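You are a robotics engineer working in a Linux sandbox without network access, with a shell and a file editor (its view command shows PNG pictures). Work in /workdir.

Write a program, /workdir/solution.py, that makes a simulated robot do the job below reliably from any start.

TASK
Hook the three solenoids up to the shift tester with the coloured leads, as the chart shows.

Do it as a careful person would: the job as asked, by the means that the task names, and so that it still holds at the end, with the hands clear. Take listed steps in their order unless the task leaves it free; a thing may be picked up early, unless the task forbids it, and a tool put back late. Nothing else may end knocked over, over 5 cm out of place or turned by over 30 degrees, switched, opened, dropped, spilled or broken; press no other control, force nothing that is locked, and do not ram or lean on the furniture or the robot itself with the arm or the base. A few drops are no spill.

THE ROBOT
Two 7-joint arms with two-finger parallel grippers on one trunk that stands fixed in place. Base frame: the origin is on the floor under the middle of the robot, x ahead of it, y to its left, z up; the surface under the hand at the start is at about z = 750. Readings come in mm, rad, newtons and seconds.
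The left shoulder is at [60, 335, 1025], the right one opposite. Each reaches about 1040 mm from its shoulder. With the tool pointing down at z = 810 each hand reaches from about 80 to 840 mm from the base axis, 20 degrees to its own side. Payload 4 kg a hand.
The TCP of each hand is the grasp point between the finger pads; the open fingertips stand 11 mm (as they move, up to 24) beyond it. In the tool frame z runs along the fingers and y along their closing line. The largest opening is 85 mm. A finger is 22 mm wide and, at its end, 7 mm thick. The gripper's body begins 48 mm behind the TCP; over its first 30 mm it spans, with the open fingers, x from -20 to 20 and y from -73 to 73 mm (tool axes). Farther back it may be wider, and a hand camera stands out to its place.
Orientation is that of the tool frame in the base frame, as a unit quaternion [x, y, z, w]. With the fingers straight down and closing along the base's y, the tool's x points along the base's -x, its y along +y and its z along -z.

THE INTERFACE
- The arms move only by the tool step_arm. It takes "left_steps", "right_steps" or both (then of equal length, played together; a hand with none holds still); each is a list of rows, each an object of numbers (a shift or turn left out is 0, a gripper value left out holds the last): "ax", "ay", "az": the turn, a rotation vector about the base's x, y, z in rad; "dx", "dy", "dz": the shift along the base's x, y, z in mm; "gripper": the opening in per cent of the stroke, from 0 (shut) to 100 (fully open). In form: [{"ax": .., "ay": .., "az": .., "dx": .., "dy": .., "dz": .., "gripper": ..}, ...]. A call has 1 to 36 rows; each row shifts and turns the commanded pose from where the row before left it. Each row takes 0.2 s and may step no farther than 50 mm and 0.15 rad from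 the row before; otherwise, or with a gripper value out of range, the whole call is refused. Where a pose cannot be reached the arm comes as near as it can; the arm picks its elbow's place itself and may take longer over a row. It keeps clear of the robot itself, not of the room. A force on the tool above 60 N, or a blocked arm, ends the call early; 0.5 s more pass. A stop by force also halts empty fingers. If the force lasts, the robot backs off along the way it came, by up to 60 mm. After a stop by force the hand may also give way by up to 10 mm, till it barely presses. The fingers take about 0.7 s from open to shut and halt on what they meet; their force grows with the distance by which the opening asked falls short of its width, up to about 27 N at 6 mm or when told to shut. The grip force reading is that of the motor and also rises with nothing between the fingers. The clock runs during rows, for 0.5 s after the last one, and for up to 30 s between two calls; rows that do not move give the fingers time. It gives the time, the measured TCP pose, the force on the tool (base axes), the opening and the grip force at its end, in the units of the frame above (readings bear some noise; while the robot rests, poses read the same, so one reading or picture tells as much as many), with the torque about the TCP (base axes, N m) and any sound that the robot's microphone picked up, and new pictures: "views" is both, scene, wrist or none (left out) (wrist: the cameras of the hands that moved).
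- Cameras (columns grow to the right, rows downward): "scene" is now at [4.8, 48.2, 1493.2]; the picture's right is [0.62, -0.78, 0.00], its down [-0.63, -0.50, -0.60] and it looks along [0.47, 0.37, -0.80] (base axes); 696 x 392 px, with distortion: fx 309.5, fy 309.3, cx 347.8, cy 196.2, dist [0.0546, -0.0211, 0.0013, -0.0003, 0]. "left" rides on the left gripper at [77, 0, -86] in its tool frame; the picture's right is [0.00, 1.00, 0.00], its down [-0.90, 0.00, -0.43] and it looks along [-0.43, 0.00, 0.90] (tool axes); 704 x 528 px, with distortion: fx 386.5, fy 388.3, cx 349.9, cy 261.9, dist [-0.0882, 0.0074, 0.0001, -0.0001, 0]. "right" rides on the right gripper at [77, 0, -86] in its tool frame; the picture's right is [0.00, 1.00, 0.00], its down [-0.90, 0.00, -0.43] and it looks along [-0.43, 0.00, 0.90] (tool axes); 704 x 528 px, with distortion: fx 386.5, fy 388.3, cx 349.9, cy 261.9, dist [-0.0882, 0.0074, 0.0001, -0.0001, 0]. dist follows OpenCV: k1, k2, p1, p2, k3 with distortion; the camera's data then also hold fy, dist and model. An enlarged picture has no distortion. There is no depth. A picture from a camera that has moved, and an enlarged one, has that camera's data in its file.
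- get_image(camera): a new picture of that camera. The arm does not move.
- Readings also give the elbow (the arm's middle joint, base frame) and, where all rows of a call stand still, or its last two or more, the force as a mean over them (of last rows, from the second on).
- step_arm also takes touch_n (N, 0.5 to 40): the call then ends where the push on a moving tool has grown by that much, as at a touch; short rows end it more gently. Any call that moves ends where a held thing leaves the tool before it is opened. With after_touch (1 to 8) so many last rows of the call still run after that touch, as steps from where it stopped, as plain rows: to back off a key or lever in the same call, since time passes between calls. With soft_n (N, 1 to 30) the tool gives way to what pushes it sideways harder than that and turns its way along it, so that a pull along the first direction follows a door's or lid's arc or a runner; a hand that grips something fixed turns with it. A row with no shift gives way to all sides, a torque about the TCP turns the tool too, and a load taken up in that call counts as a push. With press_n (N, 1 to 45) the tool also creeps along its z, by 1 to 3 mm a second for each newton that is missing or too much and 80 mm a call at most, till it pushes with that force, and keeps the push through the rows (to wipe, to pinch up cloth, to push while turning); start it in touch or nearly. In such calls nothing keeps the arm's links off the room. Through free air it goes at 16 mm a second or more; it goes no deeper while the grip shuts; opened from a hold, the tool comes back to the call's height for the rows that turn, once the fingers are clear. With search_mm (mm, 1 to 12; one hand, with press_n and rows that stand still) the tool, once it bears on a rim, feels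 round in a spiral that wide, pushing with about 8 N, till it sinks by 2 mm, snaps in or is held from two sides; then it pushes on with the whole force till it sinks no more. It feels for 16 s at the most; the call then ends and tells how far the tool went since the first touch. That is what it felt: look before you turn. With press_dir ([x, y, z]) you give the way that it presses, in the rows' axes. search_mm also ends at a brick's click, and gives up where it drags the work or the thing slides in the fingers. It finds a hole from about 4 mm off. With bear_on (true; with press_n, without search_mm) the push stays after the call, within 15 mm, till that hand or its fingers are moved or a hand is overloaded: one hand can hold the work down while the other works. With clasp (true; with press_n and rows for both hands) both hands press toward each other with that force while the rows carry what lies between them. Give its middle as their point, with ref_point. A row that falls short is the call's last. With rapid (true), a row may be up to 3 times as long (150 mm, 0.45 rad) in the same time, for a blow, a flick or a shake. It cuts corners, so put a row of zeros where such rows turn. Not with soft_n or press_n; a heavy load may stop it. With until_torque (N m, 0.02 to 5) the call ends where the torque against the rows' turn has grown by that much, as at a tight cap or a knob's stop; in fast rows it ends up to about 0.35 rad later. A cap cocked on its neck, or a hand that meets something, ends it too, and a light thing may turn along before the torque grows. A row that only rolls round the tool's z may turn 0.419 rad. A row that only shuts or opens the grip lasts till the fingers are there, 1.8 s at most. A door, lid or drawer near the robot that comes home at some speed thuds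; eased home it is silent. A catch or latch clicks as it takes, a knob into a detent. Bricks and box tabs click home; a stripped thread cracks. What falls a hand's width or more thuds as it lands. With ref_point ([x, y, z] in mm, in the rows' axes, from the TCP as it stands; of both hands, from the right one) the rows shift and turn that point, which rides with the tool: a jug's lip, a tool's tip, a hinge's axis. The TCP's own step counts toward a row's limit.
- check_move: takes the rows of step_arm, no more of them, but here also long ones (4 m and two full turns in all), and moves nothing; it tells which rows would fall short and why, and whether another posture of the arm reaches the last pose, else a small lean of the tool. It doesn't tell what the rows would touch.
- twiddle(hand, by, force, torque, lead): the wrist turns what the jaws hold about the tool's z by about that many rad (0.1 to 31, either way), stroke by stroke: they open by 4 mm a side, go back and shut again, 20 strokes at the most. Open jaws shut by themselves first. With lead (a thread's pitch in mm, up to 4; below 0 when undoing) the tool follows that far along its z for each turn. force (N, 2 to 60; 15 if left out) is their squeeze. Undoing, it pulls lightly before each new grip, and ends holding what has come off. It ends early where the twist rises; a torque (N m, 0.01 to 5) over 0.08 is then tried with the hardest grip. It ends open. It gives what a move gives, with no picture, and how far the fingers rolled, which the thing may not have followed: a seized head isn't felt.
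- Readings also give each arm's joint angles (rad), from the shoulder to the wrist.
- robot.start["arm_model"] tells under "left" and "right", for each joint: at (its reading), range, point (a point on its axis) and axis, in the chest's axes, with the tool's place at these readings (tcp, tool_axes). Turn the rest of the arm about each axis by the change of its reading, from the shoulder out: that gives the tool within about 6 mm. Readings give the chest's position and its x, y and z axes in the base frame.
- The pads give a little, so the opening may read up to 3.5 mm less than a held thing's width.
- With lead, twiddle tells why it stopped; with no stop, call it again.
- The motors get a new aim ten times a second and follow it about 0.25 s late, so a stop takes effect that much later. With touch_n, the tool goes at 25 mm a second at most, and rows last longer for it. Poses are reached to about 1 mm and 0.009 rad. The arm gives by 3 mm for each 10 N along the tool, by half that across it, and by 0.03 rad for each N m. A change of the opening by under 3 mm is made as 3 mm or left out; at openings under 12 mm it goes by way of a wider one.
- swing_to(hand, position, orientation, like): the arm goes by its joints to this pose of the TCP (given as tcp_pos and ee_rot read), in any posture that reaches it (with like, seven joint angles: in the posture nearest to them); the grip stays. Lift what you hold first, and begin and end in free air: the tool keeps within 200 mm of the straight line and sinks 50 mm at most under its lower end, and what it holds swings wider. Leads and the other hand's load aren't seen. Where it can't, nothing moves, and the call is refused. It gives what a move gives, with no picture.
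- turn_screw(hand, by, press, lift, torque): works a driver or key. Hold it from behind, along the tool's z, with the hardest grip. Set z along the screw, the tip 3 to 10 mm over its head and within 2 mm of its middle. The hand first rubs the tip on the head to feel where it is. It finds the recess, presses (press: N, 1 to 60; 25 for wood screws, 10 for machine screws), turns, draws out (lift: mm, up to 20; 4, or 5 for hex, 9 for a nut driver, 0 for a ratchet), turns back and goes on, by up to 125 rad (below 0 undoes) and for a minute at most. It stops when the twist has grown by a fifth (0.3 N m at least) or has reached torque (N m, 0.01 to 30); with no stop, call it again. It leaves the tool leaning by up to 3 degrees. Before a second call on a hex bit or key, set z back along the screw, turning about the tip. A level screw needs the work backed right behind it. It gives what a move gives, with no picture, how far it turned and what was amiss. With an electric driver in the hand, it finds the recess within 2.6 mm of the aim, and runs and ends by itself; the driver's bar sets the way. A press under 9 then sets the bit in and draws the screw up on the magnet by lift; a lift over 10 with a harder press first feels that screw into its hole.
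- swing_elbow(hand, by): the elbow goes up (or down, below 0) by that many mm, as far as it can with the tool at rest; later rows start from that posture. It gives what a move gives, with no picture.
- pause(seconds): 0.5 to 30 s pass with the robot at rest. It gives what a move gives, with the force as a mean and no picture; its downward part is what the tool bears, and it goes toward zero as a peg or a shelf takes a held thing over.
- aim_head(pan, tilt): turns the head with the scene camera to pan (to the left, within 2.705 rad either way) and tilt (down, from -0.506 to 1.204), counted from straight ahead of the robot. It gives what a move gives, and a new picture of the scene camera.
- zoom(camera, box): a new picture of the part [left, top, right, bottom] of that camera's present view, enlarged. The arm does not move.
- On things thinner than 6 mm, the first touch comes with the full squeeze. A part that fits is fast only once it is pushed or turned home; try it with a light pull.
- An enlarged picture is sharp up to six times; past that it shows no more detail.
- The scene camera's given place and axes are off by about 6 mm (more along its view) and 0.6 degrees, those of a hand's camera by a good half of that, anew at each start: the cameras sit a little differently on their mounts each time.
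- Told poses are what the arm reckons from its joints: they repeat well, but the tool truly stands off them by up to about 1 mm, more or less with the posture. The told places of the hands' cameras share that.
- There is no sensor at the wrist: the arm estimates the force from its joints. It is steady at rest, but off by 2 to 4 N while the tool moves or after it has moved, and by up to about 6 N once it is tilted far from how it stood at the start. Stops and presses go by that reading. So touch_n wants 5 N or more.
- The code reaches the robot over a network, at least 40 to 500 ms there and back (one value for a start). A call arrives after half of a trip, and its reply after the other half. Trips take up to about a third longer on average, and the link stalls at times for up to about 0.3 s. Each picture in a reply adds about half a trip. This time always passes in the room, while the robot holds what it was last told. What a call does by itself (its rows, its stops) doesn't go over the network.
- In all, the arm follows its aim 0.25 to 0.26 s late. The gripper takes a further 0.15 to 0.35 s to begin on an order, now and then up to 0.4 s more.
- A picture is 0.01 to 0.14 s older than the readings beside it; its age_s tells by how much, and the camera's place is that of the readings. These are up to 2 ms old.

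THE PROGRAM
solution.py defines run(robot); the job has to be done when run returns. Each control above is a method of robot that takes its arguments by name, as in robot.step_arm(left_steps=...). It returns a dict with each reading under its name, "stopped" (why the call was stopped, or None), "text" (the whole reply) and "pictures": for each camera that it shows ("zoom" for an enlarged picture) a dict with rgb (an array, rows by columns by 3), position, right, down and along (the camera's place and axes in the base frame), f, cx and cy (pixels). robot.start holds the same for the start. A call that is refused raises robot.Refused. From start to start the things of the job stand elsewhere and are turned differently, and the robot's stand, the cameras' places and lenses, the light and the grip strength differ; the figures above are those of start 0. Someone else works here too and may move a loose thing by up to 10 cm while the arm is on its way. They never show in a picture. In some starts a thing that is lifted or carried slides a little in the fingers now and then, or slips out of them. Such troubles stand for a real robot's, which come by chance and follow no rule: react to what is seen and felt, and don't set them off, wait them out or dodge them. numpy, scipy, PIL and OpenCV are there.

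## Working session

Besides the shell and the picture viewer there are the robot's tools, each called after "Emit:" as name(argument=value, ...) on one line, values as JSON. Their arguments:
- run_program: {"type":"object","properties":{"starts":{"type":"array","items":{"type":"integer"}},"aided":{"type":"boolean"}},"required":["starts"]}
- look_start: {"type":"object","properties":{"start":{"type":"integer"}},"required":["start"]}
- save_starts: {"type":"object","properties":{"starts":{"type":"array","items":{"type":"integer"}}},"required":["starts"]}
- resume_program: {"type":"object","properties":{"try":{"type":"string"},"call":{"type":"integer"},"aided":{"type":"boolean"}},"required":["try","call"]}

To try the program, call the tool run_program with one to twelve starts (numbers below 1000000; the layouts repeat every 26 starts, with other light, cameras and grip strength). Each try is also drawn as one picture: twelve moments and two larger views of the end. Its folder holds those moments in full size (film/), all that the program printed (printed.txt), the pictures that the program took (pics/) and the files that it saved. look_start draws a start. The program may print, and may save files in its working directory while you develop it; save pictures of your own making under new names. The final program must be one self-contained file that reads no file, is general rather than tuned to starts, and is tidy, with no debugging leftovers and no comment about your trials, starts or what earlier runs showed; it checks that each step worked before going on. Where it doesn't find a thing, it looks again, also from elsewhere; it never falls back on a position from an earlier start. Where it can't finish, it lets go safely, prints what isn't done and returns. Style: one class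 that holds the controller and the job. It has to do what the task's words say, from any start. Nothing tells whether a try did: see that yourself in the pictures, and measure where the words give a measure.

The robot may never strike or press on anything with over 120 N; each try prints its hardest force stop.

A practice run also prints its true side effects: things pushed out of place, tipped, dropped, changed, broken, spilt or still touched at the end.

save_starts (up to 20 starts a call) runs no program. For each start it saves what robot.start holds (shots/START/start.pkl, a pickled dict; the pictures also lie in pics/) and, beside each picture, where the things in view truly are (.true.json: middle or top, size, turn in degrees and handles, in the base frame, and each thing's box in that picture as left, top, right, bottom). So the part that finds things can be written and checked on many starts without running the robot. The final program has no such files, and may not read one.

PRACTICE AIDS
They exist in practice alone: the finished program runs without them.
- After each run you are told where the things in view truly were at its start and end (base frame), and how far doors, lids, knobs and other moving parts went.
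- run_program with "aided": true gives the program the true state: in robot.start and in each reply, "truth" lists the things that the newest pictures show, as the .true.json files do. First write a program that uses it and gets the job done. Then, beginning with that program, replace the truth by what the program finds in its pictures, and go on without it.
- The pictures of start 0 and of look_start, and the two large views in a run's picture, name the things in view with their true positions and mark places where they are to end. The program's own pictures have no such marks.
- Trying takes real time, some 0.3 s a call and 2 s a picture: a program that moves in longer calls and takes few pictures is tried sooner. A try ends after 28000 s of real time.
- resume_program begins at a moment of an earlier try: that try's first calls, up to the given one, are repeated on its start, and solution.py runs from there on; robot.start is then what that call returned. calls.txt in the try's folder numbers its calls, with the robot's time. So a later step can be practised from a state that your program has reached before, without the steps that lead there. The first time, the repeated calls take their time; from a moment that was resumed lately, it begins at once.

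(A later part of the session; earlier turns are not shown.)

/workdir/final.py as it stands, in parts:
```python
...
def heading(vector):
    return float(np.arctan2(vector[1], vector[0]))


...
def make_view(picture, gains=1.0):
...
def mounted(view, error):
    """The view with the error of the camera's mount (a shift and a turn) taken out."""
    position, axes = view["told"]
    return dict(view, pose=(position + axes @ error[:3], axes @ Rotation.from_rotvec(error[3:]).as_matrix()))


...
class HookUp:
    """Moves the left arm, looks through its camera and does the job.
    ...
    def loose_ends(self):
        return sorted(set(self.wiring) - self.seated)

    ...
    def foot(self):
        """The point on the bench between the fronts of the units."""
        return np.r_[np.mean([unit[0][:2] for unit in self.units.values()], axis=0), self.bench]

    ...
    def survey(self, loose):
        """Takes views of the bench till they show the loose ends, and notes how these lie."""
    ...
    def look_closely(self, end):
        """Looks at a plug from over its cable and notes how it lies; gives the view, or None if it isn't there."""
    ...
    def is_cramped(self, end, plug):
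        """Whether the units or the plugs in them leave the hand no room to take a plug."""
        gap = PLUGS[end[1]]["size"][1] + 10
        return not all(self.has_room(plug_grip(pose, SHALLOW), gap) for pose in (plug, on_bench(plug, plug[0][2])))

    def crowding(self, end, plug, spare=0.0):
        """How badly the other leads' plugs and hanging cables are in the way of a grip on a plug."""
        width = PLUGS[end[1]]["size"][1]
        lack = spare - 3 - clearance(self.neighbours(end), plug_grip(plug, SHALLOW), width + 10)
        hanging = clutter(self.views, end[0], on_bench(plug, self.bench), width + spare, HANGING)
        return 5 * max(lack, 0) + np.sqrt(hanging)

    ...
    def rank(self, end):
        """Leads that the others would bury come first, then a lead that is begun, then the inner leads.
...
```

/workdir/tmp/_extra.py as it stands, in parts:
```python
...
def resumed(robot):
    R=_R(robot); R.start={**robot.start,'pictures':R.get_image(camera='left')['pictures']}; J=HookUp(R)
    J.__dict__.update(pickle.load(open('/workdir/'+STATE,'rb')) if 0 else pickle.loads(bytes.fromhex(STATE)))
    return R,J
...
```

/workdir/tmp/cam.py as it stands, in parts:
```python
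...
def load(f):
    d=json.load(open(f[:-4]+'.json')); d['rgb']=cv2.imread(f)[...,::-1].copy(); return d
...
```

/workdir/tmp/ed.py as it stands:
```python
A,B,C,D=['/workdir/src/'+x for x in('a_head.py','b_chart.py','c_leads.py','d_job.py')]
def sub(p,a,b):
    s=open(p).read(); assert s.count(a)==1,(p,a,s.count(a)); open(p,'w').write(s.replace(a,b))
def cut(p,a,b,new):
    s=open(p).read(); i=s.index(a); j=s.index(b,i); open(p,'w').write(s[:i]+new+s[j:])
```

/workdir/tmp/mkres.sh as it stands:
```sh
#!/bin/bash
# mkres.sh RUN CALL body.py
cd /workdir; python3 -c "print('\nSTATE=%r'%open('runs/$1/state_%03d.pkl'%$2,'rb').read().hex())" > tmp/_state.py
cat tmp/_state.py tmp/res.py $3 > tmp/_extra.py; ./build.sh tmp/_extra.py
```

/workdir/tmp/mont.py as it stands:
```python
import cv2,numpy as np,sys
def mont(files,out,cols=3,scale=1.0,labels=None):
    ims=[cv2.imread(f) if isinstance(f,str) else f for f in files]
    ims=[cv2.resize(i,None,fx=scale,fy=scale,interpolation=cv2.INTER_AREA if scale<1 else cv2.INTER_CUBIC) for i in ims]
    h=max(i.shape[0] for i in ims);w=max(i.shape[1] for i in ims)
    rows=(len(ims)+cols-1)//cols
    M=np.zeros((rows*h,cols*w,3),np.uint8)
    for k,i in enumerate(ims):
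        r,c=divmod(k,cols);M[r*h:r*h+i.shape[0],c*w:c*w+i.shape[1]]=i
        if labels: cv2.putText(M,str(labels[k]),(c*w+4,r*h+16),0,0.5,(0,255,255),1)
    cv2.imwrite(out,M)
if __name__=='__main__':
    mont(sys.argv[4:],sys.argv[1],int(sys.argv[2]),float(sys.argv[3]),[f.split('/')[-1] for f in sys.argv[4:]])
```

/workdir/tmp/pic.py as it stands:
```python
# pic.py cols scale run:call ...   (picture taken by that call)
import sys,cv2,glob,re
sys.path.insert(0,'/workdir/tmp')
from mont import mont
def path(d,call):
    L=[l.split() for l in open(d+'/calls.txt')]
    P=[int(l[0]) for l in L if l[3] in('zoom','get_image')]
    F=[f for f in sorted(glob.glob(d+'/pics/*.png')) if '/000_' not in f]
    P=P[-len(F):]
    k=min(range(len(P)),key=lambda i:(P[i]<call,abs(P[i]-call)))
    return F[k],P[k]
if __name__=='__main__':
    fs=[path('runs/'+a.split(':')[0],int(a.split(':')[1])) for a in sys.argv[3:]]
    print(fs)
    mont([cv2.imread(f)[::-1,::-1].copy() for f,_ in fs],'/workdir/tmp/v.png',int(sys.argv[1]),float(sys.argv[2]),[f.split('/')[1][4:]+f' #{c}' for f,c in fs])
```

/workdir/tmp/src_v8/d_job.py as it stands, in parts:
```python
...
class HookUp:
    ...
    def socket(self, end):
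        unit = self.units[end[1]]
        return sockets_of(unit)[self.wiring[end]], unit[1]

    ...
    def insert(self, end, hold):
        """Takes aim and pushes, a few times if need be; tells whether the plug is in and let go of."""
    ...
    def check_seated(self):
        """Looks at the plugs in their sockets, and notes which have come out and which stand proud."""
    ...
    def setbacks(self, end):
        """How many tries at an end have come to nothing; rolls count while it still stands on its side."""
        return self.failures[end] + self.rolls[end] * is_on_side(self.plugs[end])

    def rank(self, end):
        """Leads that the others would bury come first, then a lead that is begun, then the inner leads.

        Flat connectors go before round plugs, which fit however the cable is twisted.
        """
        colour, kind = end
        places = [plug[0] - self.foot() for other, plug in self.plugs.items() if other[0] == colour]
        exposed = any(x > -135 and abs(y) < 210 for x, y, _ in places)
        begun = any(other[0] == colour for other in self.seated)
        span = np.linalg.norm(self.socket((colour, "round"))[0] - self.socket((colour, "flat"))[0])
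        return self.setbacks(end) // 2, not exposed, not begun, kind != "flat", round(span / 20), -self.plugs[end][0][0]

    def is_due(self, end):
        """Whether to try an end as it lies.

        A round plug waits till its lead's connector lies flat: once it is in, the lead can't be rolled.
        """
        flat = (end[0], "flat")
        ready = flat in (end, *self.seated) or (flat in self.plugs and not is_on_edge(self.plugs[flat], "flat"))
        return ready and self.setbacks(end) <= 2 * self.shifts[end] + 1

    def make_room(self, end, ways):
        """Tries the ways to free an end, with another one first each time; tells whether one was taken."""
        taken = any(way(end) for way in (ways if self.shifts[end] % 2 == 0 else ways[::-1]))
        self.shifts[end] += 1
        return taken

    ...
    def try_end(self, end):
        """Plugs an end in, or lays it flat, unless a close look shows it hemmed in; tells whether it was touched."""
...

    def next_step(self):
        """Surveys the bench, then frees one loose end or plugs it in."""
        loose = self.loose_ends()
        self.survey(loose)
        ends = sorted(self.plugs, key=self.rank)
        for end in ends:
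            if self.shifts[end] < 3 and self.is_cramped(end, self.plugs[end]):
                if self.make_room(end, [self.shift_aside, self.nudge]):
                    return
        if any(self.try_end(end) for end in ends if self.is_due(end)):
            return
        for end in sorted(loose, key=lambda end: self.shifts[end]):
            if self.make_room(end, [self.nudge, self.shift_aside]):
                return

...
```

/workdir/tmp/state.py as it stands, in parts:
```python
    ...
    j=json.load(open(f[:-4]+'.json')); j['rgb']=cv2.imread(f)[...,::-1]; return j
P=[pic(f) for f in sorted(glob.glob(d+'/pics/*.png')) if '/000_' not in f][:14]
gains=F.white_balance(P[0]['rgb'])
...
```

Emit:
run_program(starts=[128,129,130,131,132,133,134,135,136,137,138,139])

```text
start 128: the program ran to its end; ended at 514 s after 311 calls; force stops 0; side effects: none; picture: runs/049_start128/film.png
truly, at the start (base frame, mm): red test lead middle [678.0, 282.0, 753.0]; red round-pin plug middle [628.0, 485.0, 757.0], turned 19.0 degrees; red flat connector middle [718.0, 77.0, 757.0], turned -169.0 degrees; yellow test lead middle [561.0, 441.0, 753.0]; yellow round-pin plug middle [621.0, 643.0, 757.0], turned -17.0 degrees; yellow flat connector middle [500.0, 239.0, 757.0], turned 163.0 degrees; blue test lead middle [625.0, 363.0, 754.0]; blue round-pin plug middle [558.0, 561.0, 757.0], turned 18.0 degrees; blue flat connector middle [687.0, 165.0, 757.0], turned -166.0 degrees; scored rotor middle [620.0, -130.0, 787.0], turned -90.0 degrees; flange nut middle [600.0, -260.0, 801.0], turned -90.0 degrees
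truly, at the end (base frame, mm): red test lead middle [609.0, 347.0, 779.0]; red round-pin plug middle [695.0, 490.0, 798.0], turned -90.0 degrees; red flat connector middle [695.0, 215.0, 798.0], turned -91.0 degrees; yellow test lead middle [614.0, 318.0, 776.0]; yellow round-pin plug middle [695.0, 445.0, 798.0], turned -90.0 degrees; yellow flat connector middle [695.0, 170.0, 798.0], turned -91.0 degrees; blue test lead middle [588.0, 336.0, 773.0]; blue round-pin plug middle [696.0, 400.0, 798.0], turned -90.0 degrees; blue flat connector middle [695.0, 260.0, 798.0], turned -89.0 degrees; hook-up chart middle [933.0, 328.0, 908.0], turned -87.0 degrees; scored rotor middle [620.0, -130.0, 787.0], turned -90.0 degrees; pump cover middle [600.0, -310.0, 799.0], turned -90.0 degrees; new rotor middle [600.0, -310.0, 796.0], turned -90.0 degrees; flange nut middle [600.0, -260.0, 801.0], turned -90.0 degrees
All three leads are hooked up as the chart shows.

start 129: the program ran to its end; ended at 390 s after 262 calls; force stops 0; side effects: none; picture: runs/049_start129/film.png
truly, at the start (base frame, mm): red test lead middle [547.0, 406.0, 753.0]; red round-pin plug middle [505.0, 611.0, 757.0], turned 10.0 degrees; red flat connector middle [591.0, 200.0, 757.0], turned -171.0 degrees; yellow test lead middle [475.0, 416.0, 753.0]; yellow round-pin plug middle [459.0, 626.0, 757.0], turned 5.0 degrees; yellow flat connector middle [492.0, 206.0, 757.0], turned -175.0 degrees; blue test lead middle [594.0, 225.0, 753.0]; blue round-pin plug middle [553.0, 431.0, 758.0], turned 5.0 degrees; blue flat connector middle [641.0, 20.0, 757.0], turned -168.0 degrees; scored rotor middle [570.0, -130.0, 787.0], turned -90.0 degrees; flange nut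 middle [550.0, -260.0, 801.0], turned -90.0 degrees
truly, at the end (base frame, mm): red test lead middle [567.0, 363.0, 772.0]; red round-pin plug middle [645.0, 490.0, 798.0], turned -90.0 degrees; red flat connector middle [645.0, 216.0, 798.0], turned -91.0 degrees; yellow test lead middle [561.0, 312.0, 776.0]; yellow round-pin plug middle [646.0, 445.0, 798.0], turned -90.0 degrees; yellow flat connector middle [645.0, 170.0, 798.0], turned -90.0 degrees; blue test lead middle [595.0, 286.0, 777.0]; blue round-pin plug middle [645.0, 400.0, 798.0], turned -90.0 degrees; blue flat connector middle [645.0, 260.0, 798.0], turned -91.0 degrees; hook-up chart middle [877.0, 284.0, 908.0], turned -89.0 degrees; pump cover middle [550.0, -310.0, 799.0], turned -90.0 degrees; new rotor middle [550.0, -310.0, 796.0], turned -90.0 degrees; flange nut middle [550.0, -260.0, 801.0], turned -90.0 degrees; scored rotor middle [570.0, -130.0, 787.0], turned -90.0 degrees; scrap tray middle [570.0, -510.0, 766.0], turned -90.0 degrees
All three leads are hooked up as the chart shows.

start 130: the program ran to its end; ended at 559 s after 351 calls; force stops 0; side effects: none; picture: runs/049_start130/film.png
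truly, at the start (base frame, mm): red test lead middle [593.0, 517.0, 753.0]; red round-pin plug middle [538.0, 719.0, 757.0], turned 12.0 degrees; red flat connector middle [649.0, 316.0, 757.0], turned -168.0 degrees; yellow test lead middle [598.0, 385.0, 754.0]; yellow round-pin plug middle [629.0, 593.0, 757.0], turned -10.0 degrees; yellow flat connector middle [574.0, 176.0, 757.0], turned 173.0 degrees; blue test lead middle [552.0, 383.0, 753.0]; blue round-pin plug middle [594.0, 586.0, 758.0], turned -18.0 degrees; blue flat connector middle [534.0, 174.0, 757.0], turned 176.0 degrees; scored rotor middle [570.0, -30.0, 787.0], turned -90.0 degrees; flange nut middle [550.0, -160.0, 801.0], turned -90.0 degrees; pump cover middle [550.0, -210.0, 799.0], turned -90.0 degrees; new rotor middle [550.0, -210.0, 796.0], turned -90.0 degrees
truly, at the end (base frame, mm): red test lead middle [561.0, 455.0, 777.0]; red round-pin plug middle [646.0, 590.0, 798.0], turned -90.0 degrees; red flat connector middle [645.0, 315.0, 798.0], turned -90.0 degrees; yellow test lead middle [562.0, 411.0, 774.0]; yellow round-pin plug middle [646.0, 545.0, 798.0], turned -90.0 degrees; yellow flat connector middle [645.0, 270.0, 798.0], turned -91.0 degrees; blue test lead middle [539.0, 441.0, 774.0]; blue round-pin plug middle [646.0, 500.0, 798.0], turned -90.0 degrees; blue flat connector middle [645.0, 360.0, 798.0], turned -90.0 degrees; hook-up chart middle [889.0, 419.0, 908.0], turned -91.0 degrees; scored rotor middle [570.0, -30.0, 787.0], turned -90.0 degrees; pump cover middle [550.0, -210.0, 799.0], turned -90.0 degrees; scrap tray middle [570.0, -410.0, 766.0], turned -90.0 degrees; new rotor middle [550.0, -210.0, 796.0], turned -90.0 degrees; flange nut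 middle [550.0, -160.0, 801.0], turned -90.0 degrees
All three leads are hooked up as the chart shows.

start 131: the program ran to its end; ended at 491 s after 312 calls; force stops 0; side effects: none; picture: runs/049_start131/film.png
truly, at the start (base frame, mm): red test lead middle [626.0, 474.0, 753.0]; red round-pin plug middle [650.0, 683.0, 757.0], turned -7.0 degrees; red flat connector middle [602.0, 265.0, 757.0], turned 173.0 degrees; yellow test lead middle [477.0, 425.0, 753.0]; yellow round-pin plug middle [461.0, 635.0, 757.0], turned 5.0 degrees; yellow flat connector middle [494.0, 215.0, 757.0], turned -175.0 degrees; blue test lead middle [581.0, 440.0, 753.0]; blue round-pin plug middle [607.0, 650.0, 757.0], turned -7.0 degrees; blue flat connector middle [555.0, 232.0, 757.0], turned 173.0 degrees; scored rotor middle [570.0, -30.0, 787.0], turned -90.0 degrees; flange nut middle [550.0, -160.0, 801.0], turned -90.0 degrees; pump cover middle [550.0, -210.0, 799.0], turned -90.0 degrees; new rotor middle [550.0, -210.0, 796.0], turned -90.0 degrees
truly, at the end (base frame, mm): red test lead middle [559.0, 455.0, 778.0]; red round-pin plug middle [645.0, 590.0, 797.0], turned -90.0 degrees; red flat connector middle [645.0, 315.0, 798.0], turned -91.0 degrees; yellow test lead middle [558.0, 412.0, 782.0]; yellow round-pin plug middle [645.0, 545.0, 798.0], turned -90.0 degrees; yellow flat connector middle [645.0, 270.0, 798.0], turned -91.0 degrees; blue test lead middle [541.0, 440.0, 773.0]; blue round-pin plug middle [645.0, 500.0, 798.0], turned -90.0 degrees; blue flat connector middle [645.0, 360.0, 798.0], turned -89.0 degrees; hook-up chart middle [883.0, 423.0, 908.0], turned -92.0 degrees; scored rotor middle [570.0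, -30.0, 787.0], turned -90.0 degrees; pump cover middle [550.0, -210.0, 799.0], turned -90.0 degrees; scrap tray middle [570.0, -410.0, 766.0], turned -90.0 degrees; new rotor middle [550.0, -210.0, 796.0], turned -90.0 degrees; flange nut middle [550.0, -160.0, 801.0], turned -90.0 degrees
All three leads are hooked up as the chart shows.

start 132: the program ran to its end; ended at 544 s after 302 calls; force stops 0; side effects: none; picture: runs/049_start132/film.png
truly, at the start (base frame, mm): red test lead middle [624.0, 361.0, 753.0]; red round-pin plug middle [640.0, 571.0, 757.0], turned -4.0 degrees; red flat connector middle [608.0, 151.0, 757.0], turned 176.0 degrees; yellow test lead middle [475.0, 451.0, 754.0]; yellow round-pin plug middle [494.0, 661.0, 757.0], turned -6.0 degrees; yellow flat connector middle [458.0, 242.0, 757.0], turned 175.0 degrees; blue test lead middle [499.0, 319.0, 753.0]; blue round-pin plug middle [437.0, 521.0, 757.0], turned 15.0 degrees; blue flat connector middle [550.0, 116.0, 757.0], turned -165.0 degrees; pump cover middle [550.0, -310.0, 799.0], turned -90.0 degrees; scrap tray middle [570.0, -510.0, 766.0], turned -90.0 degrees; new rotor middle [550.0, -310.0, 796.0], turned -90.0 degrees; flange nut middle [550.0, -260.0, 801.0], turned -90.0 degrees; leaflet middle [809.0, -310.0, 883.0], turned -90.0 degrees; scored rotor middle [570.0, -130.0, 787.0], turned -90.0 degrees; hook-up chart middle [879.0, 331.0, 908.0], turned -88.0 degrees
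truly, at the end (base frame, mm): red test lead middle [561.0, 357.0, 775.0]; red round-pin plug middle [645.0, 490.0, 798.0], turned -90.0 degrees; red flat connector middle [645.0, 215.0, 798.0], turned -91.0 degrees; yellow test lead middle [559.0, 311.0, 780.0]; yellow round-pin plug middle [646.0, 445.0, 798.0], turned -90.0 degrees; yellow flat connector middle [645.0, 170.0, 798.0], turned -90.0 degrees; blue test lead middle [540.0, 343.0, 774.0]; blue round-pin plug middle [645.0, 400.0, 798.0], turned -90.0 degrees; blue flat connector middle [645.0, 260.0, 798.0], turned -90.0 degrees; hook-up chart middle [879.0, 331.0, 908.0], turned -88.0 degrees; pump cover middle [550.0, -310.0, 799.0], turned -90.0 degrees; new rotor middle [550.0, -310.0, 796.0], turned -90.0 degrees; flange nut middle [550.0, -260.0, 801.0], turned -90.0 degrees; scored rotor middle [570.0, -130.0, 787.0], turned -90.0 degrees; scrap tray middle [570.0, -510.0, 766.0], turned -90.0 degrees
All three leads are hooked up as the chart shows.

start 133: the program ran to its end; ended at 703 s after 364 calls; force stops 0; side effects: none; picture: runs/049_start133/film.png
truly, at the start (base frame, mm): red test lead middle [552.0, 424.0, 753.0]; red round-pin plug middle [601.0, 629.0, 757.0], turned -13.0 degrees; red flat connector middle [491.0, 223.0, 758.0], turned 161.0 degrees; yellow test lead middle [514.0, 290.0, 753.0]; yellow round-pin plug middle [540.0, 494.0, 757.0], turned -17.0 degrees; yellow flat connector middle [513.0, 82.0, 757.0], turned 175.0 degrees; blue test lead middle [630.0, 387.0, 753.0]; blue round-pin plug middle [689.0, 590.0, 757.0], turned -16.0 degrees; blue flat connector middle [571.0, 185.0, 757.0], turned 164.0 degrees; scored rotor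 middle [620.0, -130.0, 787.0], turned -90.0 degrees; flange nut middle [600.0, -260.0, 801.0], turned -90.0 degrees
truly, at the end (base frame, mm): red test lead middle [610.0, 357.0, 778.0]; red round-pin plug middle [696.0, 490.0, 798.0], turned -89.0 degrees; red flat connector middle [695.0, 215.0, 798.0], turned -91.0 degrees; yellow test lead middle [609.0, 310.0, 780.0]; yellow round-pin plug middle [696.0, 445.0, 798.0], turned -90.0 degrees; yellow flat connector middle [695.0, 170.0, 798.0], turned -90.0 degrees; blue test lead middle [590.0, 341.0, 774.0]; blue round-pin plug middle [695.0, 400.0, 799.0], turned -90.0 degrees; blue flat connector middle [695.0, 260.0, 798.0], turned -90.0 degrees; hook-up chart middle [932.0, 264.0, 908.0], turned -92.0 degrees; scored rotor middle [620.0, -130.0, 787.0], turned -90.0 degrees; pump cover middle [600.0, -310.0, 799.0], turned -90.0 degrees; new rotor middle [600.0, -310.0, 796.0], turned -90.0 degrees; flange nut middle [600.0, -260.0, 801.0], turned -90.0 degrees
All three leads are hooked up as the chart shows.

start 134: the program ran to its end; ended at 466 s after 275 calls; force stops 0; side effects: none; picture: runs/049_start134/film.png
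truly, at the start (base frame, mm): red test lead middle [556.0, 404.0, 753.0]; red round-pin plug middle [544.0, 610.0, 757.0], turned -4.0 degrees; red flat connector middle [557.0, 200.0, 757.0], turned 167.0 degrees; yellow test lead middle [556.0, 459.0, 754.0]; yellow round-pin plug middle [595.0, 665.0, 757.0], turned -10.0 degrees; yellow flat connector middle [510.0, 255.0, 757.0], turned 164.0 degrees; blue test lead middle [616.0, 244.0, 753.0]; blue round-pin plug middle [606.0, 455.0, 757.0], turned 3.0 degrees; blue flat connector middle [625.0, 34.0, 757.0], turned -177.0 degrees; scored rotor middle [570.0, -130.0, 787.0], turned -90.0 degrees
truly, at the end (base frame, mm): red test lead middle [562.0, 356.0, 773.0]; red round-pin plug middle [645.0, 490.0, 798.0], turned -90.0 degrees; red flat connector middle [645.0, 215.0, 798.0], turned -91.0 degrees; yellow test lead middle [565.0, 316.0, 776.0]; yellow round-pin plug middle [645.0, 445.0, 799.0], turned -90.0 degrees; yellow flat connector middle [645.0, 170.0, 798.0], turned -91.0 degrees; blue test lead middle [539.0, 340.0, 775.0]; blue round-pin plug middle [646.0, 400.0, 798.0], turned -90.0 degrees; blue flat connector middle [645.0, 260.0, 798.0], turned -90.0 degrees; hook-up chart middle [889.0, 307.0, 908.0], turned -89.0 degrees; pump cover middle [550.0, -310.0, 799.0], turned -90.0 degrees; new rotor middle [550.0, -310.0, 796.0], turned -90.0 degrees; flange nut middle [550.0, -260.0, 801.0], turned -90.0 degrees; scored rotor middle [570.0, -130.0, 787.0], turned -90.0 degrees; scrap tray middle [570.0, -510.0, 766.0], turned -90.0 degrees
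All three leads are hooked up as the chart shows.

start 135: the program ran to its end; ended at 482 s after 304 calls; force stops 0; side effects: none; picture: runs/049_start135/film.png
truly, at the start (base frame, mm): red test lead middle [613.0, 412.0, 754.0]; red round-pin plug middle [601.0, 622.0, 757.0], turned 5.0 degrees; red flat connector middle [608.0, 202.0, 758.0], turned 175.0 degrees; yellow test lead middle [460.0, 446.0, 753.0]; yellow round-pin plug middle [439.0, 656.0, 757.0], turned 6.0 degrees; yellow flat connector middle [481.0, 237.0, 757.0], turned -174.0 degrees; blue test lead middle [629.0, 234.0, 754.0]; blue round-pin plug middle [630.0, 444.0, 758.0], turned -4.0 degrees; blue flat connector middle [635.0, 24.0, 757.0], turned -179.0 degrees; scored rotor middle [570.0, -130.0, 787.0], turned -90.0 degrees; flange nut middle [550.0, -260.0, 801.0], turned -90.0 degrees
truly, at the end (base frame, mm): red test lead middle [563.0, 357.0, 772.0]; red round-pin plug middle [646.0, 490.0, 798.0], turned -90.0 degrees; red flat connector middle [645.0, 215.0, 798.0], turned -90.0 degrees; yellow test lead middle [559.0, 311.0, 780.0]; yellow round-pin plug middle [645.0, 445.0, 798.0], turned -89.0 degrees; yellow flat connector middle [645.0, 170.0, 798.0], turned -90.0 degrees; blue test lead middle [566.0, 341.0, 772.0]; blue round-pin plug middle [646.0, 400.0, 798.0], turned -90.0 degrees; blue flat connector middle [645.0, 260.0, 798.0], turned -90.0 degrees; hook-up chart middle [877.0, 366.0, 908.0], turned -89.0 degrees; pump cover middle [550.0, -310.0, 799.0], turned -90.0 degrees; new rotor middle [550.0, -310.0, 796.0], turned -90.0 degrees; flange nut middle [550.0, -260.0, 801.0], turned -90.0 degrees; scored rotor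 middle [570.0, -130.0, 787.0], turned -90.0 degrees; scrap tray middle [570.0, -510.0, 766.0], turned -90.0 degrees
All three leads are hooked up as the chart shows.

start 136: the program ran to its end; ended at 1494 s after 969 calls; force stops 0; side effects: none; picture: runs/049_start136/film.png
truly, at the start (base frame, mm): red test lead middle [601.0, 256.0, 754.0]; red round-pin plug middle [634.0, 459.0, 757.0], turned -16.0 degrees; red flat connector middle [592.0, 48.0, 757.0], turned 174.0 degrees; yellow test lead middle [609.0, 343.0, 753.0]; yellow round-pin plug middle [581.0, 551.0, 757.0], turned 7.0 degrees; yellow flat connector middle [635.0, 135.0, 757.0], turned -174.0 degrees; blue test lead middle [529.0, 297.0, 753.0]; blue round-pin plug middle [522.0, 508.0, 757.0], turned 2.0 degrees; blue flat connector middle [536.0, 87.0, 757.0], turned -178.0 degrees; scored rotor middle [570.0, -130.0, 787.0], turned -90.0 degrees; flange nut middle [550.0, -260.0, 801.0], turned -90.0 degrees
truly, at the end (base frame, mm): red test lead middle [558.0, 351.0, 780.0]; red round-pin plug middle [646.0, 490.0, 798.0], turned -90.0 degrees; red flat connector middle [645.0, 215.0, 798.0], turned -90.0 degrees; yellow test lead middle [566.0, 321.0, 771.0]; yellow round-pin plug middle [646.0, 445.0, 797.0], turned -90.0 degrees; yellow flat connector middle [645.0, 170.0, 798.0], turned -90.0 degrees; blue test lead middle [570.0, 383.0, 779.0]; blue round-pin plug middle [646.0, 400.0, 798.0], turned -90.0 degrees; blue flat connector middle [645.0, 260.0, 798.0], turned -91.0 degrees; hook-up chart middle [875.0, 341.0, 908.0], turned -89.0 degrees; pump cover middle [550.0, -310.0, 799.0], turned -90.0 degrees; new rotor middle [550.0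, -310.0, 796.0], turned -90.0 degrees; flange nut middle [550.0, -260.0, 801.0], turned -90.0 degrees; scored rotor middle [570.0, -130.0, 787.0], turned -90.0 degrees; scrap tray middle [570.0, -510.0, 766.0], turned -90.0 degrees
All three leads are hooked up as the chart shows.

start 137: the program ran to its end; ended at 497 s after 276 calls; force stops 0; side effects: none; picture: runs/049_start137/film.png
truly, at the start (base frame, mm): red test lead middle [632.0, 340.0, 753.0]; red round-pin plug middle [610.0, 550.0, 757.0], turned 6.0 degrees; red flat connector middle [655.0, 131.0, 757.0], turned -174.0 degrees; yellow test lead middle [461.0, 398.0, 753.0]; yellow round-pin plug middle [505.0, 603.0, 757.0], turned -21.0 degrees; yellow flat connector middle [425.0, 192.0, 757.0], turned 169.0 degrees; blue test lead middle [512.0, 319.0, 753.0]; blue round-pin plug middle [510.0, 530.0, 757.0], turned -4.0 degrees; blue flat connector middle [521.0, 109.0, 757.0], turned -177.0 degrees; scored rotor middle [570.0, -130.0, 787.0], turned -90.0 degrees; flange nut middle [550.0, -260.0, 801.0], turned -90.0 degrees
truly, at the end (base frame, mm): red test lead middle [560.0, 356.0, 777.0]; red round-pin plug middle [645.0, 490.0, 798.0], turned -89.0 degrees; red flat connector middle [645.0, 215.0, 798.0], turned -91.0 degrees; yellow test lead middle [558.0, 311.0, 783.0]; yellow round-pin plug middle [645.0, 445.0, 798.0], turned -89.0 degrees; yellow flat connector middle [645.0, 170.0, 798.0], turned -90.0 degrees; blue test lead middle [539.0, 341.0, 774.0]; blue round-pin plug middle [645.0, 400.0, 798.0], turned -90.0 degrees; blue flat connector middle [645.0, 260.0, 798.0], turned -90.0 degrees; hook-up chart middle [884.0, 322.0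, 908.0], turned -88.0 degrees; pump cover middle [550.0, -310.0, 799.0], turned -90.0 degrees; new rotor middle [550.0, -310.0, 796.0], turned -90.0 degrees; flange nut middle [550.0, -260.0, 801.0], turned -90.0 degrees; scored rotor middle [570.0, -130.0, 787.0], turned -90.0 degrees; scrap tray middle [570.0, -510.0, 766.0], turned -90.0 degrees
All three leads are hooked up as the chart shows.

start 138: the program ran to its end; ended at 454 s after 285 calls; force stops 0; side effects: none; picture: runs/049_start138/film.png
truly, at the start (base frame, mm): red test lead middle [655.0, 427.0, 753.0]; red round-pin plug middle [627.0, 634.0, 757.0], turned 7.0 degrees; red flat connector middle [683.0, 220.0, 757.0], turned -178.0 degrees; yellow test lead middle [487.0, 413.0, 753.0]; yellow round-pin plug middle [517.0, 621.0, 757.0], turned -8.0 degrees; yellow flat connector middle [457.0, 205.0, 757.0], turned 172.0 degrees; blue test lead middle [692.0, 452.0, 754.0]; blue round-pin plug middle [732.0, 658.0, 757.0], turned -2.0 degrees; blue flat connector middle [610.0, 261.0, 757.0], turned 151.0 degrees; scored rotor middle [620.0, -130.0, 787.0], turned -90.0 degrees
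truly, at the end (base frame, mm): red test lead middle [611.0, 357.0, 780.0]; red round-pin plug middle [695.0, 490.0, 798.0], turned -90.0 degrees; red flat connector middle [695.0, 215.0, 798.0], turned -90.0 degrees; yellow test lead middle [609.0, 312.0, 782.0]; yellow round-pin plug middle [695.0, 445.0, 798.0], turned -90.0 degrees; yellow flat connector middle [695.0, 170.0, 798.0], turned -91.0 degrees; blue test lead middle [602.0, 367.0, 775.0]; blue round-pin plug middle [695.0, 400.0, 798.0], turned -90.0 degrees; blue flat connector middle [695.0, 261.0, 798.0], turned -93.0 degrees; hook-up chart middle [929.0, 333.0, 908.0], turned -88.0 degrees; scored rotor middle [620.0, -130.0, 787.0], turned -90.0 degrees; pump cover middle [600.0, -310.0, 799.0], turned -90.0 degrees; new rotor middle [600.0, -310.0, 796.0], turned -90.0 degrees; flange nut middle [600.0, -260.0, 801.0], turned -90.0 degrees
All three leads are hooked up as the chart shows.

start 139: the program ran to its end; ended at 544 s after 317 calls; force stops 0; side effects: none; picture: runs/049_start139/film.png
truly, at the start (base frame, mm): red test lead middle [663.0, 380.0, 753.0]; red round-pin plug middle [625.0, 588.0, 758.0], turned 11.0 degrees; red flat connector middle [700.0, 173.0, 757.0], turned -170.0 degrees; yellow test lead middle [462.0, 556.0, 753.0]; yellow round-pin plug middle [459.0, 767.0, 757.0], turned 1.0 degrees; yellow flat connector middle [465.0, 346.0, 757.0], turned -179.0 degrees; blue test lead middle [622.0, 424.0, 753.0]; blue round-pin plug middle [667.0, 630.0, 757.0], turned -12.0 degrees; blue flat connector middle [577.0, 219.0, 757.0], turned 168.0 degrees; scored rotor middle [620.0, -30.0, 787.0], turned -90.0 degrees; flange nut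 middle [600.0, -160.0, 801.0], turned -90.0 degrees; pump cover middle [600.0, -210.0, 799.0], turned -90.0 degrees; new rotor middle [600.0, -210.0, 796.0], turned -90.0 degrees
truly, at the end (base frame, mm): red test lead middle [608.0, 456.0, 780.0]; red round-pin plug middle [695.0, 590.0, 798.0], turned -89.0 degrees; red flat connector middle [695.0, 316.0, 798.0], turned -91.0 degrees; yellow test lead middle [608.0, 411.0, 784.0]; yellow round-pin plug middle [696.0, 545.0, 798.0], turned -90.0 degrees; yellow flat connector middle [695.0, 270.0, 798.0], turned -90.0 degrees; blue test lead middle [589.0, 438.0, 774.0]; blue round-pin plug middle [696.0, 500.0, 798.0], turned -90.0 degrees; blue flat connector middle [695.0, 360.0, 798.0], turned -90.0 degrees; hook-up chart middle [945.0, 397.0, 908.0], turned -90.0 degrees; scored rotor middle [620.0, -30.0, 787.0], turned -90.0 degrees; pump cover middle [600.0, -210.0, 799.0], turned -90.0 degrees; new rotor middle [600.0, -210.0, 796.0], turned -90.0 degrees; scrap tray middle [620.0, -410.0, 766.0], turned -90.0 degrees; flange nut middle [600.0, -160.0, 801.0], turned -90.0 degrees
All three leads are hooked up as the chart shows.
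```

```bash
cd /workdir && python3 - <<'EOF'
L=[l.split() for l in open('runs/049_start136/calls.txt')]
s=''
for l in L[28:]:
    k={'step_arm':'.','get_image':'g','zoom':'Z','check_move':'c','swing_to':'S'}[l[3]]
    if k=='g' and not s.endswith('g.') : s+=f'\n{l[0]:>4} '
    s+=k
print(s)
EOF
```

```text
  29 gc...........
  42 g.g.g.Z..........ZZ....................
  81 g.g.g.Z.Z..........ZZ.....................
 123 g.g.g.Z..........ZZ....................
 162 g.g.g.g.g.g.g.Z.........ZZ....................
 208 g.g.g.Z..............
 229 g.g.g.Z.......
 243 g.g.g.Z.........ZZ......................
 283 g.g.g.Z........
 298 g.g.g.Zccc...........
 319 g.g.g.Z.Z........
 336 g.g.g.Z.............Z........
 365 g.g.g.Z............
 384 g.g.g.Z.........Z........
 409 g.g.g.Z.............ZZ................................ZZ..................................ZZ...................................ZZ................................ZZ.................................ZZ...........................................Z.Z.Z.Z.Z.Z.
 662 g.g.g.g.g.g.g.Z..........ZZ....................
 709 g.g.g.g.g.g.Z.............Z........Z.Z.Z.Z.Z.Z.
 756 g.g.g.Z..........ZZ...................
 794 g.g.g.g.g.g.Z........
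 815 g.g.g.gc...........
 834 g.g.g.Z.........ZZ........................Z.Z.Z.Z.Z.Z...............................................................................Z.Z.
```

```bash
cd /workdir && R=049_start136; python3 tmp/pic.py 4 0.46 $R:208 $R:214 $R:235 $R:249 $R:283 $R:289 $R:304 $R:325 $R:342 $R:356 $R:371 $R:390 $R:400 $R:415 $R:429 $R:430 $R:463 $R:464 $R:650 $R:656 >/dev/null
```

```text
(no output)
```

View /workdir/tmp/v.png

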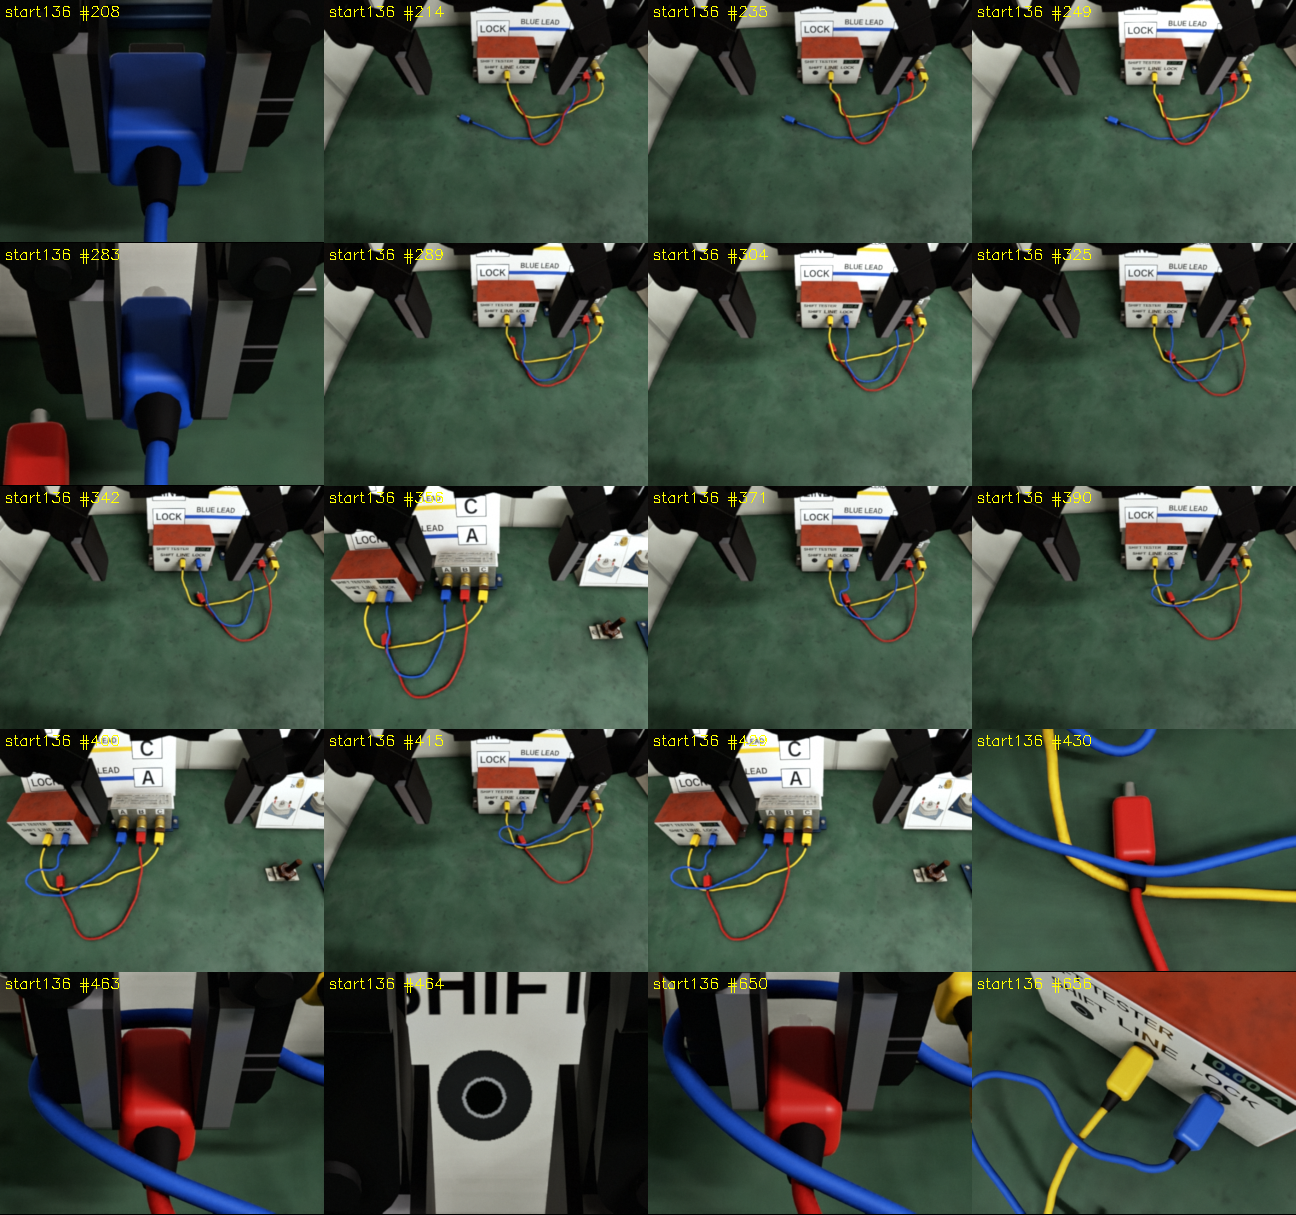

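```bash
cd /workdir && ls runs/049_start136/pics/*.png | sed 's/.*\///; s/.png//' | sed -n 14,75p | tr '\n' ' '; python3 - <<'EOF'
import sys,glob,cv2
sys.path.insert(0,'/workdir/tmp')
from mont import mont
import json,numpy as np
fs=[f for f in sorted(glob.glob('runs/049_start136/pics/*.png')) if '/000_' not in f]
sel=[]
for f in fs[11:80]:
    if 'left' in f:
        p=json.load(open(f[:-4]+'.json'))['position']
        if not sel and 0: pass
        sel.append((f,np.round(p)))
first=sel[0][1]
sel=[f for f,p in sel if np.linalg.norm(p-first)<8][:6]
mont([cv2.imread(f)[::-1,::-1][60:480].copy() for f in sel],'tmp/v.png',3,0.62,[f[-12:] for f in sel])
EOF
```

```text
028_zoom 031_left 033_left 036_left 053_left 056_left 058_left 061_zoom 075_zoom 076_zoom 100_left 1026_zoom 1028_zoom 102_left 105_left 107_zoom 110_zoom 123_zoom 124_zoom 148_left 150_left 153_left 155_zoom 168_zoom 169_zoom 191_left 193_left 196_left 198_left 200_left 202_left 205_left 207_zoom 218_zoom 219_zoom 241_left 244_left 246_left 248_zoom 264_left 267_left 269_left 271_zoom 279_left 282_left 284_left 286_zoom 297_zoom 298_zoom 322_left 324_left 326_left 328_zoom 338_left 340_left 342_left 344_zoom 360_left 362_left 365_left 367_zoom 369_zoom 
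```

View /workdir/tmp/v.png

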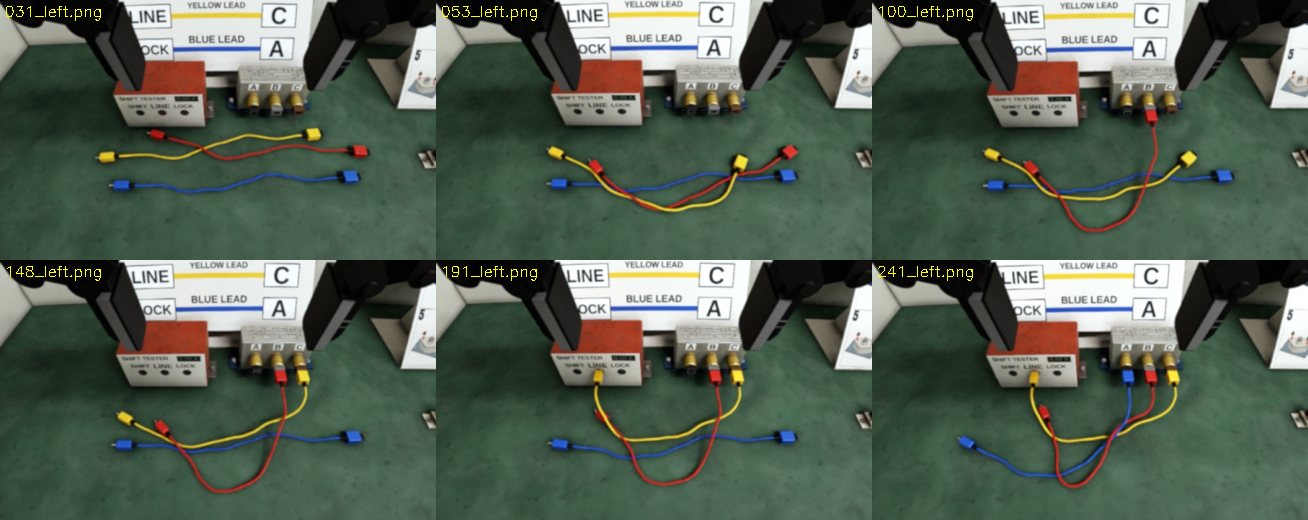

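```bash
cd /workdir && sed -i "s/if '\/000_' not in f\]\[:14\]/if '\/000_' not in f and len(f.split('\/')[-1].split('_')[0])==3][:14]/" tmp/state.py && python3 tmp/state.py 049_start136 red-flat >/dev/null && cat > tmp/t19.py <<'EOF'
import sys,json,glob,pickle,cv2,numpy as np
sys.path.insert(0,'/workdir'); sys.path.insert(0,'/workdir/tmp')
import final as F
from mont import mont
np.set_printoptions(precision=2,suppress=True,linewidth=200)
d='runs/049_start136'; S=pickle.load(open(d+'/state_000.pkl','rb'))
def pic(n):
    f=f'{d}/pics/{n}.png'; j=json.load(open(f[:-4]+'.json')); j['rgb']=cv2.imread(f)[...,::-1]; return j
J=F.HookUp.__new__(F.HookUp); J.__dict__.update(S); J.rolls=F.Counter()
def run(names,zoom,seated,end):
    J.seated=set(seated); it=iter(names+[zoom])
    J.travel=lambda *a,**k:True; J.facing=lambda *a:None
    J.look=lambda points=None: F.mounted(F.make_view(pic(next(it)),S['gains']),S['mount'])
    J.survey(J.loose_ends())
    for e in sorted(J.plugs,key=J.rank): print(e,J.plugs[e][0]-J.foot(),round(F.heading(J.plugs[e][1][:,0]),2),J.rank(e),'crowd',round(J.crowding(e,J.plugs[e]),1),J.is_cramped(e,J.plugs[e]))
    v=J.look_closely(end); print('close',v is not None,J.plugs[end][0]-J.foot(),J.crowding(end,J.plugs[end]))
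_sp=F.see_plug
run(['100_left','102_left','105_left'],'107_zoom',[('red','flat')],('red','round'))
run(['148_left','150_left','153_left'],'155_zoom',[('red','flat'),('yellow','flat')],('yellow','round'))
mont([cv2.imread(f'{d}/pics/{n}.png')[::-1,::-1].copy() for n in ('107_zoom','248_zoom','271_zoom')],'tmp/v.png',3,0.6,['107','248','271'])
EOF
python3 tmp/t19.py
```

```text
('red', 'round') [-102.99  117.45    7.5 ] 0.8 (np.int64(0), False, False, True, 14, np.float64(-557.6706728363878)) crowd 3.4 False
('yellow', 'flat') [ -85.03 -185.8     7.5 ] -0.96 (np.int64(0), False, True, False, 14, np.float64(-575.63137052156)) crowd 0.0 False
('yellow', 'round') [-71.91 199.62   7.5 ] 1.18 (np.int64(0), False, True, True, 14, np.float64(-588.7483049966905)) crowd 0.0 False
('blue', 'flat') [-123.14 -245.6     7.5 ] -1.54 (np.int64(0), True, True, False, 7, np.float64(-537.517834976043)) crowd 0.0 False
('blue', 'round') [-137.05  177.41    7.5 ] 1.58 (np.int64(0), True, True, True, 7, np.float64(-523.6067874379527)) crowd 0.0 False
close True [-102.75  117.46    7.5 ] 6.603029607687672
('yellow', 'round') [-82.51 189.51   7.5 ] 1.06 (np.int64(0), False, False, True, 14, np.float64(-578.1473830681489)) crowd 0.0 False
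('red', 'round') [-102.03  113.85    7.5 ] 0.78 (np.int64(0), False, False, True, 14, np.float64(-558.6318940621376)) crowd 3.4 False
('blue', 'flat') [-123.05 -245.45    7.5 ] -1.54 (np.int64(0), True, True, False, 7, np.float64(-537.6034144995883)) crowd 0.0 False
('blue', 'round') [-137.15  177.44    7.5 ] 1.58 (np.int64(0), True, True, True, 7, np.float64(-523.5102744039407)) crowd 0.0 False
close True [-82.58 189.03   7.5 ] 0.0
```

View /workdir/tmp/v.png

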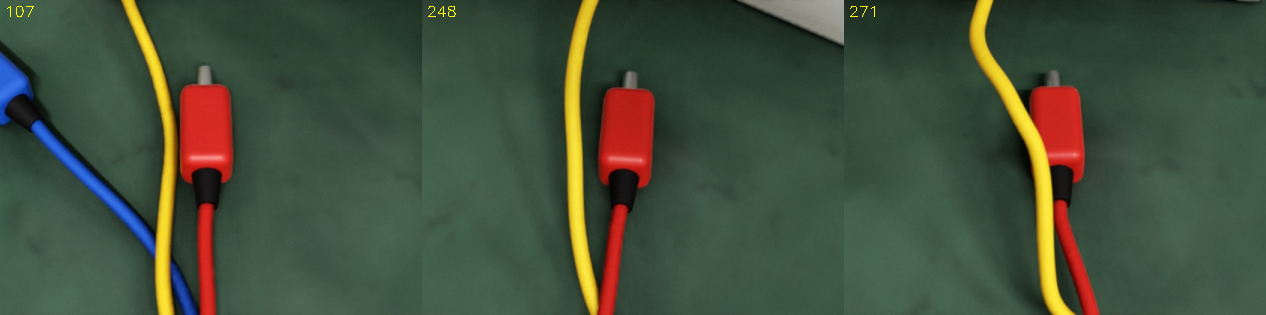

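```bash
cd /workdir && cat > tmp/t20.py <<'EOF'
import glob,re,pickle,numpy as np
for f in sorted(glob.glob('runs/02[4-9]*/log.txt')):
    d=f[:-8]; st=sorted(glob.glob(d+'/state_*.pkl'))
    txt=open(f).read()
    if not st or '> find_units' not in txt: continue
    S=pickle.load(open(st[0],'rb')); foot=np.mean([u[0] for u in S['units'].values()],axis=0)
    steps=txt.split('=== step')[1:]; seq=[]
    for s in steps:
        item=''
        for m in re.finditer(r'^> (try_end|shift_aside|nudge) \((\w+), (\w+)\) (?:<\[([\d.]+), ([-\d.]+))?.*?^< \1 (True|False)(?:[^\n]*crowd (\d+))?',s,re.S|re.M):
            n,c,k,x,y,r,cr=m.groups(); e=c[0].upper()+k[0]
            ex=min(float(x)-foot[0]+135,210-abs(float(y)-foot[1])) if x else -99
            if n=='try_end':
                if r=='False': item+=f'({e}{"!" if ex>0 else ""}{cr})'
                else: item+=e if '< plug_in True' in m.group(0) else e+'x'
            elif r=='True': item+=n[0]+':'+e
        seq.append(item)
    if any('!' in i for i in seq) or len(seq)>9: print(d[5:],'L%d'%(int(d.split('start')[1])%26),' '.join(seq))
EOF
python3 tmp/t20.py; ls runs/02[4-9]*/log.txt | wc -l
```

```text
025_start52 L0 s:Rf Bfx Bf Br Yf Yr Rfx Rfx Rfx Rfx Rfx Rfx Rfx Rfx Rfx Rfx Rfx Rfx Rfx Rfx Rfx Rfx Rfx Rfx Rfx Rfx Rfx Rfx Rfx Rfx
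025_start53 L1 s:Rf s:Br s:Rr Bf (Br8)Rf (Br11)(Rr27)Yf (Br13)(Rr26)Yr (Br12)(Rr26)s:Br Br Rr
025_start63 L11 s:Bf s:Rf s:Br Bfx Bfx Bfx Bfx Bfx Bfx Bfx Bfx Bfx Bfx Bfx Bfx Bfx Bfx Bfx Bfx Bfx Bfx Bfx Bfx Bfx Bfx Bfx Bfx Bfx Bfx Bfx
025_start69 L17 s:Bf s:Rf n:Rf s:Rf Bf (Rf0)Rr Rf Br Yf Yr
025_start74 L22 s:Br s:Rr n:Br Rf Rr (Bf0)Yf Yr Bf s:Br (Br0)s:Br Br
029_start64 L12 s:Rf s:Rr Bfx Bf Brx n:Rf Brx Rf n:Rr Rr Yf Yr n:Br Br
029_start78 L0 s:Rf Bf Br Yf Yr (Rf!16)n:Rr (Rf!16)Rr (Rf!15) (Rf!15) (Rf!16)s:Rf Rfx Rf
029_start89 L11 s:Bf s:Rf s:Br Bf n:Br s:Br Br Rf Rr Yf Yr
28
```

```bash
cd /workdir && cat > tmp/e4.py <<'EOF'
import sys; sys.path.insert(0,'tmp')
from ed import *
cut(D,'    def rank(self, end):','    def is_due(','''    def exposure(self, end):
        """How deep a loose plug lies in the place where the cables will hang; 0 outside it."""
        x, y, _ = self.plugs[end][0] - self.foot()
        return max(min(x + 135, 210 - abs(y)), 0)

    def rank(self, end):
        """Leads that the others would bury come first, then a lead that is begun, then the inner leads.

        Flat connectors go before round plugs, which fit however the cable is twisted.
        """
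        colour, kind = end
        exposed = any(self.exposure(other) for other in self.plugs if other[0] == colour)
        begun = any(other[0] == colour for other in self.seated)
        span = np.linalg.norm(self.socket((colour, "round"))[0] - self.socket((colour, "flat"))[0])
        return (self.setbacks(end) // 2, not exposed, not begun, kind != "flat", round(span / 20),
                -self.exposure(end), -self.plugs[end][0][0])

''')
cut(D,'    def next_step(self):','        for end in sorted(loose, key','''    def free_early(self, end):
        """Makes room for an end that would be worse off once more leads are in; tells whether it did."""
        return self.shifts[end] < 3 and self.make_room(end, [self.shift_aside, self.nudge])

    def next_step(self):
        """Surveys the bench, then frees one loose end or plugs it in."""
        loose = self.loose_ends()
        self.survey(loose)
        ends = sorted(self.plugs, key=self.rank)
        if any(self.free_early(end) for end in ends if self.is_cramped(end, self.plugs[end])):
            return
        for end in filter(self.is_due, ends):
            if self.try_end(end) or (self.exposure(end) and self.free_early(end)):
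                return
''')
EOF
python3 tmp/e4.py; cat > tmp/x15.py <<'EOF'
def run(robot):
    R,J=resumed(robot); J.shifts[('red','round')]=1
    for _ in range(12):
        if J.loose_ends(): J.next_step()
    J.check_seated(); print(J.loose_ends(),J.proud)
EOF
tmp/mkres.sh 049_start136 0 tmp/x15.py; sed -n 76,84p runs/049_start136/calls.txt
```

```text
76 151.7 s step_arm
77 153.2 s step_arm
78 154.9 s step_arm
79 156.2 s step_arm
80 159.0 s step_arm
81 159.2 s get_image
82 162.6 s step_arm
83 162.8 s get_image
84 167.6 s step_arm
```

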